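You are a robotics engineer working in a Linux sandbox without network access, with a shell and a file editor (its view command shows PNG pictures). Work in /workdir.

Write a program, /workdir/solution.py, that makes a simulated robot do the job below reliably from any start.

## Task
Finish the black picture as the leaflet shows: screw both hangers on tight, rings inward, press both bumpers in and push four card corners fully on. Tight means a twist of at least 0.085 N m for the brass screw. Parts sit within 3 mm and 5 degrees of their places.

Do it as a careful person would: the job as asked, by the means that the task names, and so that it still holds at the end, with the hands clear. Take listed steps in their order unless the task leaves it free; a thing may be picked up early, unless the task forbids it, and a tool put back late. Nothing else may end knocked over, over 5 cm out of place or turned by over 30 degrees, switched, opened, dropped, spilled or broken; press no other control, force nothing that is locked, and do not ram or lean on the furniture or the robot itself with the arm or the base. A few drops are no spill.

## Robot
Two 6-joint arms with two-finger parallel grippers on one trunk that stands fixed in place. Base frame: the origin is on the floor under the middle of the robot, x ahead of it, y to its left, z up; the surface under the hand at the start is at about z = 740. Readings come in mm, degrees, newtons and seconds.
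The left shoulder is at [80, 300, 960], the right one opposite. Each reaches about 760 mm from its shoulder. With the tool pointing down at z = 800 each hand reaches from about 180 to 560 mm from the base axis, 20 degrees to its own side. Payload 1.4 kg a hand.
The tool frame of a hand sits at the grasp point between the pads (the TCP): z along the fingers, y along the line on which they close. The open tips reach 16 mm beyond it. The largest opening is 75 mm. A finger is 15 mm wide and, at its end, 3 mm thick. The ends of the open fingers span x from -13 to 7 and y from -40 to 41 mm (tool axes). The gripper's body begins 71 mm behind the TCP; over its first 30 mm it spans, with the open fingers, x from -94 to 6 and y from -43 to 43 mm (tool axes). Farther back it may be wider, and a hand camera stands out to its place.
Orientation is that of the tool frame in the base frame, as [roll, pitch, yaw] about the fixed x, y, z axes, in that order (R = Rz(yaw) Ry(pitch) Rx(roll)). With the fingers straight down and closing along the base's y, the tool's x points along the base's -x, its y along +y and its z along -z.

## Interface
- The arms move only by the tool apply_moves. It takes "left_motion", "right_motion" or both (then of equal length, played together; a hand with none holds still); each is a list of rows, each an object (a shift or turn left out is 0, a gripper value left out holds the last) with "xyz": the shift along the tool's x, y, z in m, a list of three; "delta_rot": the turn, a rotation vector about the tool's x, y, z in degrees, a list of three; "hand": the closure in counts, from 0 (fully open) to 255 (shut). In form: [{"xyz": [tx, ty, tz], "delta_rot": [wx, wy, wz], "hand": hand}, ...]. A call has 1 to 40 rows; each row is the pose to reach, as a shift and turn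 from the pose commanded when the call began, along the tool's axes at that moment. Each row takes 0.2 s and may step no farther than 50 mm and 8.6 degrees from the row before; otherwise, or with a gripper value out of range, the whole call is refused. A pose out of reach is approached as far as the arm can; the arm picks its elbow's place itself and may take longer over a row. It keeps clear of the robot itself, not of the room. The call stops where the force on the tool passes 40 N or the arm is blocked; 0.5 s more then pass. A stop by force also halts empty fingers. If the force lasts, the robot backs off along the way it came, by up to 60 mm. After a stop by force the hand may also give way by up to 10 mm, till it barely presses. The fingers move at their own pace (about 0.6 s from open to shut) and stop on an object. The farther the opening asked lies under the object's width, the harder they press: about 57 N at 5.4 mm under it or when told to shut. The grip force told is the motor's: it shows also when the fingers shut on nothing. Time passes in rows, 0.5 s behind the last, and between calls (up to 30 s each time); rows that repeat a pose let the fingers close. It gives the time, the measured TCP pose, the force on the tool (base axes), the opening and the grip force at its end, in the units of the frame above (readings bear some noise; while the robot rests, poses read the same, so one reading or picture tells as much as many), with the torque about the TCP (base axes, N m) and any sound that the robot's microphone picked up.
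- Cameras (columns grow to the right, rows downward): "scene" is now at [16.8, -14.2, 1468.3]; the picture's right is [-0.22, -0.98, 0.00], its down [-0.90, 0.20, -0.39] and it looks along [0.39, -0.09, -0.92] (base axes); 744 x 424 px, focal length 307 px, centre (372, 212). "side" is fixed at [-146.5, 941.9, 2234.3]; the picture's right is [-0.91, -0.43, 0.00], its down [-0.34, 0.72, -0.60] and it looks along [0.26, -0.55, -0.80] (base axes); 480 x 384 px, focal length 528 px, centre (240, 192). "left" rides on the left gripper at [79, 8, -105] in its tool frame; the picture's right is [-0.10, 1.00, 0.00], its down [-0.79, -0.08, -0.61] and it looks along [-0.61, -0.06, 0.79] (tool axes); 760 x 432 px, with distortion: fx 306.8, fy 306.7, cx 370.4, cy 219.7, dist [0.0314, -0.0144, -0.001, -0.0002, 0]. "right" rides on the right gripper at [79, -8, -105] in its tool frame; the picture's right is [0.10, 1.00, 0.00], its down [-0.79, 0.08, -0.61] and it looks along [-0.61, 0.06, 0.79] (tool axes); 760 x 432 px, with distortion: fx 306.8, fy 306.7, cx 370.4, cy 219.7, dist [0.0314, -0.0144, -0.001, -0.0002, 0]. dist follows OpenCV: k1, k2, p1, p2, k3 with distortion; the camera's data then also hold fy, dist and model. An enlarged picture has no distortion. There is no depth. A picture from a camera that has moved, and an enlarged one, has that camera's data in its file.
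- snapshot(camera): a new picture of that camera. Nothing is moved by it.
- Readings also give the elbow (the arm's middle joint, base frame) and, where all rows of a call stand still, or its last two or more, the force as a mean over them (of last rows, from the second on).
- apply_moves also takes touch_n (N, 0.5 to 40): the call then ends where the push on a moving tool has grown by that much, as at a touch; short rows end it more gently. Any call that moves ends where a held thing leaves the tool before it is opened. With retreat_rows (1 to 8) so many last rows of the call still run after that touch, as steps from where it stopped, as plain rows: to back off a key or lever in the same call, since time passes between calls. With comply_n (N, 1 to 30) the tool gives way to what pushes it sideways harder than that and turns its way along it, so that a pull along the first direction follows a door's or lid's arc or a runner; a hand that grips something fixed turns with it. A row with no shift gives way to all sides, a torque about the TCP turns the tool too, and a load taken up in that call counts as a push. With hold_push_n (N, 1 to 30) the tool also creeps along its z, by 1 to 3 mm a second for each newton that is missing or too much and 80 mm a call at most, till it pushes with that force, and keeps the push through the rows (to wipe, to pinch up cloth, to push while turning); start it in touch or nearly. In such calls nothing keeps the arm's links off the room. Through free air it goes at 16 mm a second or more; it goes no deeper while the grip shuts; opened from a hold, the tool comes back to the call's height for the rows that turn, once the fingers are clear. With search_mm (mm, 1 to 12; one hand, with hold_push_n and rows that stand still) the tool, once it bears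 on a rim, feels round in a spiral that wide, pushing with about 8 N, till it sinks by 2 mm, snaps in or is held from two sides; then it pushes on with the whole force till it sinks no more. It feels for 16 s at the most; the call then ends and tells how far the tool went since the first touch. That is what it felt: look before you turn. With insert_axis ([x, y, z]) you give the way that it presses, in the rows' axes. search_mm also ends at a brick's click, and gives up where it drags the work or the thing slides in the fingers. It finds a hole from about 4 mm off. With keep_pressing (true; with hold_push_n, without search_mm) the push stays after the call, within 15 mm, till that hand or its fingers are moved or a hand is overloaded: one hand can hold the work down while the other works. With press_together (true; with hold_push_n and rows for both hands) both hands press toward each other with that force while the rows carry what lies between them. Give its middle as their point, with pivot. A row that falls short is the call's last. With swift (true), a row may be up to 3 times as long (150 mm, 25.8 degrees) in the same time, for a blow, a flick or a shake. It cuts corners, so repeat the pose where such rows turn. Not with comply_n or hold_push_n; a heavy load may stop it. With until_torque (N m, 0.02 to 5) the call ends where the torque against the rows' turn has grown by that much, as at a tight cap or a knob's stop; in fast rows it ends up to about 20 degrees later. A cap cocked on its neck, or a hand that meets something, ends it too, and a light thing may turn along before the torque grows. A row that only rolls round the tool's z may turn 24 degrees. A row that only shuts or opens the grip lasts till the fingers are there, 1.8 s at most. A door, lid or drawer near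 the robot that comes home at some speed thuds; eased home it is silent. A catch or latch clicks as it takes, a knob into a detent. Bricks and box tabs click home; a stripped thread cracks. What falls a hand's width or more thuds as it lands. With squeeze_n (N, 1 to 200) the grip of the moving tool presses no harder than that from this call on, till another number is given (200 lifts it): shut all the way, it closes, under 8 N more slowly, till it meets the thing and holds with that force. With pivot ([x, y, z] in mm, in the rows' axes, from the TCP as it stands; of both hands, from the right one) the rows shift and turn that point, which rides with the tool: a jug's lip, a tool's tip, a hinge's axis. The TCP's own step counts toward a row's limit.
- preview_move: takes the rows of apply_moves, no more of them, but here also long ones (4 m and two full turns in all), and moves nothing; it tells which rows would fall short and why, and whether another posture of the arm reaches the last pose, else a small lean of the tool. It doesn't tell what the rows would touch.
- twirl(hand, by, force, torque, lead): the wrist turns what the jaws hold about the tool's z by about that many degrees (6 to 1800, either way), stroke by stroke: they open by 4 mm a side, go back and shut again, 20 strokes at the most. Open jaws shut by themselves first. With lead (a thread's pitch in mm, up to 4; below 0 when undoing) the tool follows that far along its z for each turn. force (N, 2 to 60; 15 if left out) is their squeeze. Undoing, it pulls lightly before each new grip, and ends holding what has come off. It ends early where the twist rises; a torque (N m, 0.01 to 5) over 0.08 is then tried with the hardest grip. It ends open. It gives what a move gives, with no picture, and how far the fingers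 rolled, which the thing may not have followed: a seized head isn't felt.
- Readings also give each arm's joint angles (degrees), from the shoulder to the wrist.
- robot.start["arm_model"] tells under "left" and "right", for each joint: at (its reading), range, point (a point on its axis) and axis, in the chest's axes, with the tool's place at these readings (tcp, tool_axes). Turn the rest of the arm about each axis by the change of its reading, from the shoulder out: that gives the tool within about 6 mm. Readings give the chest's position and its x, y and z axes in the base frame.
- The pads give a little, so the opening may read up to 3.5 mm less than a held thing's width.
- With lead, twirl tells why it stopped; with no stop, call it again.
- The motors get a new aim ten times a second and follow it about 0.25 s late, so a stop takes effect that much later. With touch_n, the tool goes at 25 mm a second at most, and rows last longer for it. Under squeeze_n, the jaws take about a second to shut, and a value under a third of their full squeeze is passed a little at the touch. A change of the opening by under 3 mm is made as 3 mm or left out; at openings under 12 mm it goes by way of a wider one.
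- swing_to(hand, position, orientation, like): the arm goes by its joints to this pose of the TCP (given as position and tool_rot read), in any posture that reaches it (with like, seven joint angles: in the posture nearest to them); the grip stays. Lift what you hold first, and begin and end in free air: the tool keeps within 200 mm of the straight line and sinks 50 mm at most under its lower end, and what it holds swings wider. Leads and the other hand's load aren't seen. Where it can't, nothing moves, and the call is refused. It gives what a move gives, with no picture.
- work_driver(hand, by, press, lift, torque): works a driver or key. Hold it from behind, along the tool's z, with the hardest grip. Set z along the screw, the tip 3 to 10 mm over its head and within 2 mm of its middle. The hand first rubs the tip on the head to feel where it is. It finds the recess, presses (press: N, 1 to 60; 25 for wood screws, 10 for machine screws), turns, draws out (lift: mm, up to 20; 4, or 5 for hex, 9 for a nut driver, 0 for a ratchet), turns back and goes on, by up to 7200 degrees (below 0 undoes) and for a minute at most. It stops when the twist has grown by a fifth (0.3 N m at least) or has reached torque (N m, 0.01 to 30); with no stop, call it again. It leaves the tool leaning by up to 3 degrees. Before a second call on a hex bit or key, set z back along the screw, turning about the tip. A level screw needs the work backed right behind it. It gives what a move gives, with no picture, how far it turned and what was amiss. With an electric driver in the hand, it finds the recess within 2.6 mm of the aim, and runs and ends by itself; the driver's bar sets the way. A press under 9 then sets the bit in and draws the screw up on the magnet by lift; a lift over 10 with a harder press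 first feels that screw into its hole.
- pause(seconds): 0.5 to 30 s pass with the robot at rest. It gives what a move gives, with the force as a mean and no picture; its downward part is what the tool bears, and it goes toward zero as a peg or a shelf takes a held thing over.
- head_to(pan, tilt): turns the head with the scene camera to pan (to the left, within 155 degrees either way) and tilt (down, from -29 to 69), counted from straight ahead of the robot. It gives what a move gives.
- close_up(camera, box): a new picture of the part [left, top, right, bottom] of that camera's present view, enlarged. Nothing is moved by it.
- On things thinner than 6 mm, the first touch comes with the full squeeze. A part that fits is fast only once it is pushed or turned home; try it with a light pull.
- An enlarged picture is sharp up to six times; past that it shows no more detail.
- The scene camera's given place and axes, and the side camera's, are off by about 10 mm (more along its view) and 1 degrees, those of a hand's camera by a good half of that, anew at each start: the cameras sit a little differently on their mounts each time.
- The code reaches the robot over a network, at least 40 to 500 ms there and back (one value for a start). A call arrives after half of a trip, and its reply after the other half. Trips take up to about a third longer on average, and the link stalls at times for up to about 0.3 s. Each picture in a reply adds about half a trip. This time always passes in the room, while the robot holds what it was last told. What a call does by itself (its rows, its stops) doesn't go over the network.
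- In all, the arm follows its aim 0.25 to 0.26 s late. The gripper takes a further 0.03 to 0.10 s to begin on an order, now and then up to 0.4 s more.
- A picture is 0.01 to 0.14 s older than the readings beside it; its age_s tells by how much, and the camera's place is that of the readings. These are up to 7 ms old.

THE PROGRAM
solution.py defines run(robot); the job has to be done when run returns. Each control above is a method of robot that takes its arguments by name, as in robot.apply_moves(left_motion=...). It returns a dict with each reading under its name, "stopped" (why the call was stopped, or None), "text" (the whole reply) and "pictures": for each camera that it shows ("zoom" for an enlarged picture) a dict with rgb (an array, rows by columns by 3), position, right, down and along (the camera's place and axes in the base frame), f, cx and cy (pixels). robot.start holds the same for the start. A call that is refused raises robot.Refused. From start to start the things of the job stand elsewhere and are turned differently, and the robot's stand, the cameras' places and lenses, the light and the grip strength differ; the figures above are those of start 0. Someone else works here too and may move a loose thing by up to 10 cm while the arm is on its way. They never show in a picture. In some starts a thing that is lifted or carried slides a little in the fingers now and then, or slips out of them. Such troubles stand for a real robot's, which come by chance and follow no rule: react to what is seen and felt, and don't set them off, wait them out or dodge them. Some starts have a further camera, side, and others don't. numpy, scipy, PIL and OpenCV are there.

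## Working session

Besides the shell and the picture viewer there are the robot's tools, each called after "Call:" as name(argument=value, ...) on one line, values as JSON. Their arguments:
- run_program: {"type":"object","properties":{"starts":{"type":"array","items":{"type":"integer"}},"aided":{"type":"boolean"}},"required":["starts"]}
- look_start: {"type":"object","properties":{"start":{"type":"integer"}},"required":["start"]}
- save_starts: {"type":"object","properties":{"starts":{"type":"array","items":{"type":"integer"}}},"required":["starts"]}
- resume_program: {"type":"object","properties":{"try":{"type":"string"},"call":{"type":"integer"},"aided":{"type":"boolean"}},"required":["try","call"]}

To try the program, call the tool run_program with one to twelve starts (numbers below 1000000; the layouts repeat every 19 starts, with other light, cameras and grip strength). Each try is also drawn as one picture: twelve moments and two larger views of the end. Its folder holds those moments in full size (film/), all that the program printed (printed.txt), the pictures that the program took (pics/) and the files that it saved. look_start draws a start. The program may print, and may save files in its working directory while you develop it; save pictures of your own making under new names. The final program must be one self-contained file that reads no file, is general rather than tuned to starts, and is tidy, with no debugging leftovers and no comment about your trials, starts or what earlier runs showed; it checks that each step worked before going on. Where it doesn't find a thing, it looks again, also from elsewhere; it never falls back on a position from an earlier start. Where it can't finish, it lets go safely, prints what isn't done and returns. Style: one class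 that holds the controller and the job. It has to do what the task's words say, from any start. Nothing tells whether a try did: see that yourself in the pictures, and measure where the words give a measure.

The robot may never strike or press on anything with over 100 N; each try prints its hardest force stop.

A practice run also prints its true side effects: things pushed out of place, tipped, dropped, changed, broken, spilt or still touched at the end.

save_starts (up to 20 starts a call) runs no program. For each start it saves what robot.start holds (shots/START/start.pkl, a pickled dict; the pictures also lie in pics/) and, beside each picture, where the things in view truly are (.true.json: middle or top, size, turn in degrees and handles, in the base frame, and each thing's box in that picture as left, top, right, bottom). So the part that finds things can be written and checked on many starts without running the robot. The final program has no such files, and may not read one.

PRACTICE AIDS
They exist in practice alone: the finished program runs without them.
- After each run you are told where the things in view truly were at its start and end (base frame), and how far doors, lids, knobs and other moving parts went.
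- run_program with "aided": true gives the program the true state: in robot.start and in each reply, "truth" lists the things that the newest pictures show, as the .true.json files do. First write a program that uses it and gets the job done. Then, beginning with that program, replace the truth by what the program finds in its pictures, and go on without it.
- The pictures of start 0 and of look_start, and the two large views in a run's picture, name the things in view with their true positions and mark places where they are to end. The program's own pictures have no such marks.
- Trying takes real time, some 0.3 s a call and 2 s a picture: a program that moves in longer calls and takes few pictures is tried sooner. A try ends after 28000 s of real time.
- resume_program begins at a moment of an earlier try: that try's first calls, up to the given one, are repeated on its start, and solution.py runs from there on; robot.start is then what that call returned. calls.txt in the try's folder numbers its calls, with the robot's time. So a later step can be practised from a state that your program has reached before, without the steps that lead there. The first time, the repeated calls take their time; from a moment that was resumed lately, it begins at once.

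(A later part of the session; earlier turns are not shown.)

View /tmp/m.png

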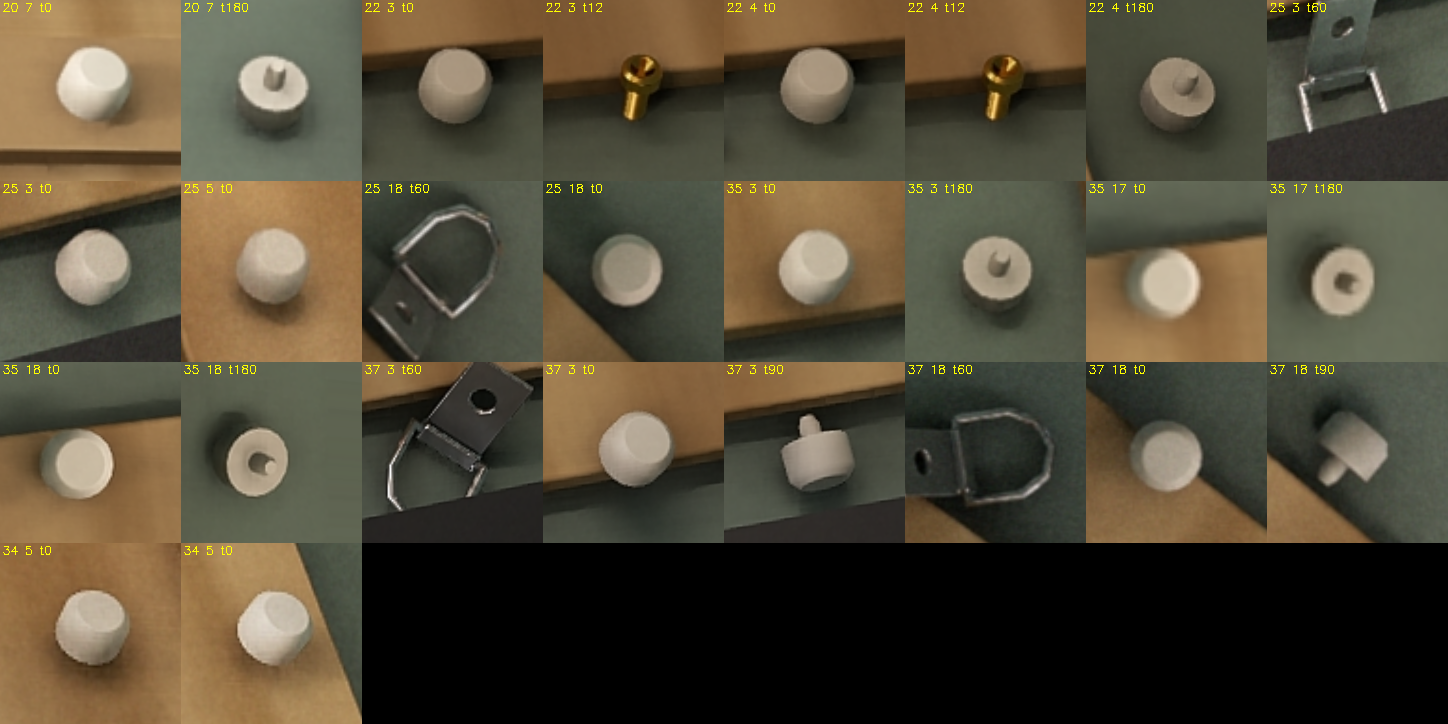

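```bash
cd /workdir && ls src dev && wc -l src/*.py && cat mk.sh && cat src/a_geom.py src/b_shapes.py
```

```text
dev:
base0.py
base1.py
cal_004_start0.pkl
cal_004_start18.pkl
cal_004_start19.pkl
cams5.pkl
e1.py
e10.py
e11.py
e12.py
e13.py
e14.py
e15.py
e16.py
e17.py
e18.py
e19.py
e2.py
e20.py
e21.py
e22.py
e23.py
e24.py
e25.py
e26.py
e3.py
e4.py
e5.py
e6.py
e7.py
e8.py
e9.py
fake.py
hook.py
kin0.py
lib.py
off.py
t1.py
t10.py
t11.py
t12.py
t13.py
t14.py
t15.py
t16.py
t17.py
t18.py
t19.py
t2.py
t20.py
t21.py
t22.py
t23.py
t24.py
t25.py
t26.py
t27.py
t28.py
t29.py
t3.py
t30.py
t31.py
t32.py
t33.py
t34.py
t4.py
t5.py
t6.py
t7.py
t8.py
t9.py
x.py

src:
a_geom.py
b_shapes.py
c_vision.py
d_motion.py
e_look.py
f_survey.py
g_plan.py
h_handle.py
i_find.py
j_driver.py
  183 src/a_geom.py
  139 src/b_shapes.py
  265 src/c_vision.py
  276 src/d_motion.py
  103 src/e_look.py
   85 src/f_survey.py
   91 src/g_plan.py
  163 src/h_handle.py
   65 src/i_find.py
   41 src/j_driver.py
 1411 total
#!/bin/bash
cd /workdir; cat src/[a-y]_*.py dev/hook.py "$@" > solution.py; python3 -m py_compile solution.py; date
"""Fits hangers, screws, bumpers and card corners to the black picture.

Lengths are in mm and angles in degrees. A pose is a 4 x 4 matrix; most
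helpers also take stacks of them.
"""
import itertools
from types import SimpleNamespace as Record

import cv2
import numpy as np
from scipy.optimize import least_squares
from scipy.sparse.csgraph import dijkstra
from scipy.spatial import ConvexHull
from scipy.spatial.transform import Rotation


# ---------------------------------------------------------------- poses

def turn(axis, degrees):
    """The turn about 'x', 'y' or 'z'."""
    angle = np.radians(degrees)
    i, j = {'x': (1, 2), 'y': (2, 0), 'z': (0, 1)}[axis]
    pose = np.zeros(np.shape(angle) + (4, 4)) + np.eye(4)
    pose[..., i, i] = pose[..., j, j] = np.cos(angle)
    pose[..., j, i] = np.sin(angle)
    pose[..., i, j] = -pose[..., j, i]
    return pose


def shift(x=0.0, y=0.0, z=0.0):
    pose = np.zeros(np.broadcast(x, y, z).shape + (4, 4)) + np.eye(4)
    pose[..., 0, 3], pose[..., 1, 3], pose[..., 2, 3] = x, y, z
    return pose


def pose_of(position, axes):
    pose = shift(*position)
    pose[:3, :3] = Rotation.from_matrix(axes).as_matrix()
    return pose


def twist(step):
    """The pose of a shift and a rotation vector, six numbers in all."""
    pose = shift(*step[:3])
    pose[:3, :3] = cv2.Rodrigues(np.radians(np.array(step[3:], float)))[0]
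    return pose


def gap(pose, origin):
    """The shift and rotation vector that lead from origin to pose, in outer axes."""
    rotation = Rotation.from_matrix(pose[..., :3, :3] @ origin[..., :3, :3].swapaxes(-1, -2))
    return np.concatenate([pose[..., :3, 3] - origin[..., :3, 3], rotation.as_rotvec(degrees=True)], -1)


def stepped(pose, step):
    """The reverse of gap."""
    return shift(*pose[:3, 3]) @ twist(step) @ shift(*-pose[:3, 3]) @ pose


def carry(pose, points):
    """Points, given in the pose's axes, in outer axes."""
    points = np.asarray(points, float)
    if points.ndim == 1:
        return pose[..., :3, :3] @ points + pose[..., :3, 3]
    return points @ pose[..., :3, :3].swapaxes(-1, -2) + pose[..., None, :3, 3]


def norm(vectors):
    return np.linalg.norm(vectors, axis=-1)


def unit(vectors):
    return vectors / np.maximum(norm(vectors), 1e-9)[..., None]


def wrap(degrees):
    return (degrees + 180) % 360 - 180


def heading(pose):
    return np.degrees(np.arctan2(pose[..., 1, 0], pose[..., 0, 0]))


inverse = np.linalg.inv


# ---------------------------------------------------------------- the robot

DOWN = turn('y', 180)
SHOULDER = (60.0, 300.0, 960.0)
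SHOULDER_OUT, UPPER_ARM, FOREARM, WRIST = 20.0, 264.0, 252.25, 74.05
FOREARM_BEND = 13.772
WRIST_TO_TCP = np.array([43.97, 0.0, 166.28])
JOINT_LOW = np.array([-148.0, -88, 20, -88, -88, -118])
JOINT_HIGH = np.array([148.0, 118, 175, 88, 88, 118])
STICTION = np.array([0.2, 0.4, 0.4, 0.25, 0.25, 0.25])
STIFFNESS = np.array([1.4, 1.4, 1.4, 0.175, 0.175, 0.175])  # N m a degree
FULL_OPENING = 75.0
SHELF = (shift(20, 0, -850), np.array([195.0, 440, 22]))

# How an arm differs from its readings: six joint offsets, the sag of joints
# 2 to 5, the play of joint 1, the pose of its foot and that of its camera.
OFFSETS, SAG, PLAY, FOOT, MOUNT = slice(0, 6), slice(6, 10), 10, slice(11, 17), slice(17, 23)
FAULT_MEAN = np.r_[np.zeros(6), 0.04, 0.07, 0.65, 0.45, -0.09, np.zeros(12)]
FAULT_SPREAD = np.r_[1.5, 1.5, 1.5, 4, 3, 4, 0.04, 0.08, 0.2, 0.25, 0.03,
                     20, 16, 4, 0.8, 0.8, 0.3, 5, 5, 6, 0.5, 0.5, 0.5]


def arm_frames(side, joints):
    """The tool's pose, the shoulder, the elbow and the pose of the wrist's first link."""
    swing, lift, bend, pitch, lean, roll = np.moveaxis(joints, -1, 0)
    upper = shift(SHOULDER[0], side * SHOULDER[1], SHOULDER[2]) @ turn('z', swing) @ shift(SHOULDER_OUT)
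    elbow = upper @ turn('y', lift) @ shift(z=UPPER_ARM)
    wrist = elbow @ turn('y', bend - FOREARM_BEND) @ shift(z=FOREARM) @ turn('y', pitch + FOREARM_BEND - 180)
    tool = wrist @ shift(z=-WRIST) @ turn('x', lean) @ turn('z', roll) @ DOWN @ shift(*WRIST_TO_TCP)
    return tool, upper[..., :3, 3], elbow[..., :3, 3], wrist


def arm_joints(side, tool):
    """The joint angles for a tool pose; out of reach, they break the limits."""
    hub = carry(tool, -WRIST_TO_TCP) - np.multiply(SHOULDER, (1, side, 1))
    swing = np.degrees(np.arctan2(hub[..., 1], hub[..., 0]))
    local = turn('z', -swing) @ tool @ DOWN
    total = np.arctan2(local[..., 0, 2], local[..., 2, 2])
    lean = -np.arcsin(np.clip(local[..., 1, 2], -1, 1))
    roll = np.arctan2(local[..., 1, 0], local[..., 1, 1])
    out = np.hypot(hub[..., 0], hub[..., 1]) - SHOULDER_OUT + WRIST * np.sin(total)
    up = hub[..., 2] + WRIST * np.cos(total)
    bend = np.arccos(np.clip((out**2 + up**2 - UPPER_ARM**2 - FOREARM**2) / (2 * UPPER_ARM * FOREARM), -1, 1))
    lift = np.arctan2(out, up) - np.arctan2(FOREARM * np.sin(bend), UPPER_ARM + FOREARM * np.cos(bend))
    lift, bend, total, lean, roll = np.degrees([lift, bend + np.radians(FOREARM_BEND), total, lean, roll])
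    return np.stack([swing, lift, bend, wrap(total + 180 - lift - bend), lean, roll], -1)


def gravity_torques(side, joints):
    """What the arm's own weight loads on joints 2 to 5, in N m."""
    tool, shoulder, elbow, wrist = arm_frames(side, joints)
    knuckle, hub = wrist[..., :3, 3], carry(tool, -WRIST_TO_TCP)
    weights = [(14.4, (shoulder + elbow) / 2), (9.6, (elbow + knuckle) / 2), (4.6, knuckle),
               (3.9, carry(wrist, [40, 0, -WRIST])), (7.4, carry(tool, [-35, 0, -90]))]
    torques = []
    for first, pivot, column in ((0, shoulder, 1), (1, elbow, 1), (2, knuckle, 1), (3, hub, 0)):
        moment = sum(weight * (point - pivot) for weight, point in weights[first:]) / 1000
        torques.append(moment[..., 0] * wrist[..., 1, column] - moment[..., 1] * wrist[..., 0, column])
    return np.stack(torques, -1)


def force_torques(side, joints, point, force):
    """The joint torques, in N m, of a force (base axes) at a point of the tool."""
    points = carry(arm_frames(side, joints[..., None, :] + np.vstack([np.zeros(6), 0.1 * np.eye(6)]))[0], point)
    return (points[..., 1:, :] - points[..., :1, :]) @ force / np.radians(0.1) / 1000


def joint_errors(side, faults, joints, slack=0.0):
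    """By how much the joints truly lie beyond their readings."""
    errors = np.zeros(np.shape(joints)) + faults[OFFSETS]
    errors[..., 0] += faults[PLAY] * slack
    errors[..., 1:5] += faults[SAG] * gravity_torques(side, joints)
    return errors


def foot_pose(side, faults):
    foot = shift(*np.multiply(SHOULDER, (1, side, 1)))
    return foot @ twist(faults[FOOT]) @ inverse(foot)


def beads(start, end, count, radius):
    """A row of spheres (x, y, z, radius)."""
    return np.c_[np.linspace(start, end, count), np.full(count, float(radius))]


def hand_spheres(side, opening):
    """Spheres in tool axes that cover the fingers, the gripper and its camera."""
    finger = np.vstack([beads((4.5, 1.5, 13.5), (-5.5, 1.5, 13.5), 3, 2.2), beads((3.5, 2, 7), (-10, 2, 7), 3, 3.2),
                        beads((2.5, 2.5, -1), (-16, 2.5, -1), 3, 4.5), beads((1, 3.5, -12), (-24, 3.5, -12), 3, 6.5),
                        beads((-2, 6, -28), (-36, 6, -28), 3, 10), beads((-5, 10, -52), (-55, 10, -52), 3, 16)])
    finger[:, 1] += opening / 2
    body = [beads((x, -32, -86), (x, 32, -86), 3, 21) for x in (-8, -44, -80)]
    camera = (83, 8 * side, -110)
    return np.vstack([finger, finger * (1, -1, 1, 1), *body, beads((-44, 0, -115), (-44, 0, -175), 3, 38),
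                      beads((10, 0, -130), camera, 3, 13), beads(camera, camera, 1, 26)])


# ---------------------------------------------------------------- the things

def brick(x, y, z):
    return np.array(list(itertools.product(x, y, z)), float)


def circle(radius, x=0.0, y=0.0, z=0.0, count=24):
    angles = np.arange(count) * 2 * np.pi / count
    return np.c_[x + radius * np.cos(angles), y + radius * np.sin(angles), np.full(count, float(z))]


def lathe(*profile):
    return np.vstack([circle(radius, z=z) for radius, z in profile])


def wire(points, radius):
    """One round rod for each stretch between the points."""
    rods = []
        across = np.linalg.svd((b - a)[None])[2][1:]
        rim = circle(radius, count=10)[:, :2] @ across
        rods.append(np.vstack([a + rim, b + rim]))
    return rods


def shape(name, pieces, pitch, loops=(), **more):
    """A thing made of convex pieces, with flat loops drawn on it.

    The pitch is the spacing of the points at which its outline is tested.
    """
    points = np.vstack(list(pieces) + [loop for loop, _ in loops])
    middle = (points.min(0) + points.max(0)) / 2
    few = points[np.unique((points @ brick(*[(-1, 0.01, 1.02)] * 3).T).argmax(0))]
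    return Record(name=name, pieces=pieces, loops=loops, pitch=pitch, points=points, few=few,
                  middle=middle, radius=norm(points - middle).max(), **more)


def pinches(place, width, pad, pitches, squeeze, flips=(0, 180)):
    """Ways to pinch a thing across the y axis of a place on it, with the pad's point there.

    The grips are the thing's poses in tool axes.
    """
    return [Record(grip=inverse(place @ DOWN @ turn('y', pitch) @ turn('z', flip) @ shift(*np.negative(pad))),
                   width=width, squeeze=squeeze, pitch=pitch) for pitch in pitches for flip in flips]


def resting(model, *turns):
    """The poses in which the thing, so turned, stands on the origin."""
    turns = np.array(turns)
    x, y, _ = carry(turns, model.middle).T
    return shift(-x, -y, -carry(turns, model.points)[..., 2].min(1)) @ turns


TABLE_Z, BOARD_Z, PICTURE_Z = 740.0, 751.0, 824.0
PICTURE_HALF, PICTURE_THICKNESS = np.array([125.0, 100.0]), 22.0
SCREW_HOLES = ((35.75, 85.25), (35.75, -85.25))
BUMPER_HOLES = ((-109.4, 30.1), (-109.4, -30.1))
QUADRANTS = ((1, 1), (-1, 1), (-1, -1), (1, -1))
UPRIGHT, ROUND, ALL_ROUND = np.eye(4), turn('z', np.arange(0.0, 360, 10)), np.arange(-180.0, 180, 5)

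# The picture's origin is in the middle of its back, with x toward its top.
PICTURE = shape('picture', [], 5, [(np.c_[np.multiply((124.2, 98.7), QUADRANTS), np.zeros(4)], 1)]
                + [(circle(2.6, *hole, count=16), -1) for hole in SCREW_HOLES + BUMPER_HOLES])
# How yellow its back is: the rim, the tape, the panel and the label, as (near, far, half width, shade).
PICTURE_PATTERN = ((-125, 125, 100, 1.0), (-105, 105, 79, 2.0), (-81, 81, 56, 0.9), (50, 72, 25, 0.0))

# Of each part: the turns that leave it alike, the play of the open fingers round it, its holds, the ways in
# which it may rest (the first is nearest to how it is fitted) and the tilts from which it may drop into a rest.
RING_PLANE = shift(13.6, 0, 3) @ turn('y', -56)
RING = carry(RING_PLANE, np.vstack([(0, -7, 0), (0, -9.5, 0), np.roll(circle(9.5, 10.8, count=12), 3, 0)[:7],
                                    (0, 9.5, 0), (0, 7, 0)]))
HANGER = shape('hanger', [brick((-8.4, 15.4), (-7.2, 7.2), (0, 1.55)), brick((11.5, 15.5), (-7.2, 7.2), (1.55, 4.4))]
               + wire(RING, 1.1), 1.2, [(circle(3.17, z=1.55, count=16), 0), (circle(3.17, count=16)[::-1], 0)],
               alike=UPRIGHT[None], play=6, wobble=2, tilts=[UPRIGHT],
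               holds=pinches(RING_PLANE @ shift(8.5) @ turn('y', 56), 21.6, (0.5, 0, 10), ALL_ROUND, 25)
               + pinches(shift(-1, 0, 0.7), 14.4, (0, 0, 12), ALL_ROUND, 25))
HANGER.rests = resting(HANGER, UPRIGHT, turn('y', 60), turn('y', 210), turn('x', 80), turn('x', -80))

SCREW = shape('screw', [lathe((1.8, 0), (2.5, 0.9), (2.5, 12)), lathe((4.5, 12), (4.5, 14.8), (3.6, 16))], 0.7,
              [(circle(2.85, z=16, count=16), 0)], alike=ROUND, play=6, wobble=4, tilts=[UPRIGHT],
              holds=pinches(shift(z=13.4), 9, (0, 0, 11.5), ALL_ROUND, 25, (0,)))
SCREW.rests = resting(SCREW, UPRIGHT, turn('y', 80), turn('y', 180))

BUMPER = shape('bumper', [lathe((1, 0), (2.4, 2.4), (2.4, 6)), lathe((7.5, 6), (7.5, 13), (5.3, 15.6))], 1,
               [(circle(5.3, z=15.6, count=16), 0)], alike=ROUND, play=6, wobble=2,
               tilts=turn('y', np.array([0.0, 14, -14])),
               holds=pinches(shift(z=10.3), 15, (0, 0, 12), ALL_ROUND, 25, (0,)))
BUMPER.rests = resting(BUMPER, UPRIGHT, turn('y', 90), turn('y', 180), turn('y', 43))

# A corner stands on its mouth with its tip along z. It is held by its faces or, very gently, by a wall's ends.
CORNER_FACE = np.array([(x, 13.55, z) for x, z in ((-34.2, 0), (-36.8, 3.6), (0, 40.3), (36.8, 3.6), (34.2, 0))])
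CORNER_FACES = [CORNER_FACE, CORNER_FACE * (-1, -1, 1)]
CORNER_TIP, CORNER_DEPTH = np.array([0, 0, 40.3]), 37.8
CORNER = shape('corner', [np.vstack(CORNER_FACES)], 2, [(face, 0) for face in CORNER_FACES],
               alike=turn('z', np.array([0.0, 180])), play=6, wobble=0.4,
               tilts=[UPRIGHT] + [turn('y', way) @ turn('x', -28) @ turn('y', -way) for way in (0, 110, -110)],
               holds=pinches(shift(z=31), 27, (0, 0, 11), np.arange(-50.0, 51, 10), 18, (0,))
               + pinches(shift(25, 0, 7), 27, (0, 0, 11), np.arange(80.0, 151, 10), 10)
               + [hold for wall in (45, -45) for pitch in np.arange(-40.0, 71, 5) for hold in pinches(
                   shift(z=3.55) @ turn('y', wall) @ shift(0, 2, 23) @ turn('y', -90) @ turn('x', -90),
                   52, (0, 0, np.interp(pitch, (20, 60), (4, 10))), [pitch], 9)])
CORNER.rests = resting(CORNER, turn('x', 90), UPRIGHT, turn('y', 135))

PARTS_BOARD = shape('parts board', [brick((-130, 130), (-110, 110), (-11, 0))], 8)
CORNER_BOARD = shape('corner board', [brick((-120, 120), (-110, 110), (-11, 0))], 8)
LEAFLET_LEAN = turn('y', 31)
LEAFLET = shape('leaflet', [carry(LEAFLET_LEAN, brick((0, 1), (-212, 212), (0, 300)))], 12)
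BLOCK = shape('tool block', [brick((-35, 35), (-52.5, 52.5), (0, 70))], 4)
DRIVER = shape('driver', [np.vstack([circle(radius, 15 * x, 15 * y, z, 12) for x, y in QUADRANTS
                                     for radius, z in ((2, 111), (6, 115), (6, 216), (2, 220))])], 4,
               alike=turn('z', np.array([0.0, 90, 180, 270])), play=12,
               holds=pinches(shift(z=172), 42, (-6, 0, -4), np.arange(-90.0, -34, 5), 200, (0,)))
DRIVER.few = np.vstack([DRIVER.few, brick((0,), (0,), range(0, 100, 12)), circle(28, z=100, count=8)])
FINGER_END = np.array([(6.3, 0, -6), (6.3, 0, 13.2), (4.5, 0, 15), (-5.3, 0, 15), (-24, 0, -6),
                       (5.8, 6, -6), (5.8, 2.3, 13), (4.2, 1.8, 14.7), (-5.3, 1.8, 14.7), (-22, 4, -6)])
FINGER = np.vstack([FINGER_END, brick((-70, 7), (0, 26), (-60,))])
PALM = brick((-94, 8), (-66, 66), (-100, -60))
FINGERS = shape('fingers', [(FINGER_END + (0, FULL_OPENING / 2, 0)) * (1, sign, 1) for sign in (1, -1)], 0.5)




def corner_seat(quadrant):
    """The pose of a fitted corner in the picture's axes."""
    return (shift(*PICTURE_HALF * quadrant, -PICTURE_THICKNESS / 2) @ turn('z', np.degrees(np.arctan2(*quadrant[::-1])))
            @ turn('y', 90) @ turn('z', 90) @ shift(z=-CORNER_DEPTH))


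def corner_entries():
    """Poses, from its seat, in which a corner hangs partly on; and how much worse each is than straight and deep."""
    poses, costs = [], []
    for skew, aside, depth in itertools.product((0, 9, -9, 17, -17, 25, -25), (0, 8, -8, 15, -15, 19, -19), (15, 19, 23)):
        widest = max(depth * np.tan(np.radians(45 + sign * skew)) + sign * aside for sign in (1, -1))
        if abs(aside) + depth < CORNER_DEPTH - 3 and widest < 33:
            poses.append(shift(z=CORNER_DEPTH) @ turn('y', skew) @ shift(-aside, 0, -depth))
            costs.append(0.01 * abs(skew) + 0.005 * abs(aside) + 0.03 * (23 - depth))
    return np.array(poses), np.array(costs)
```

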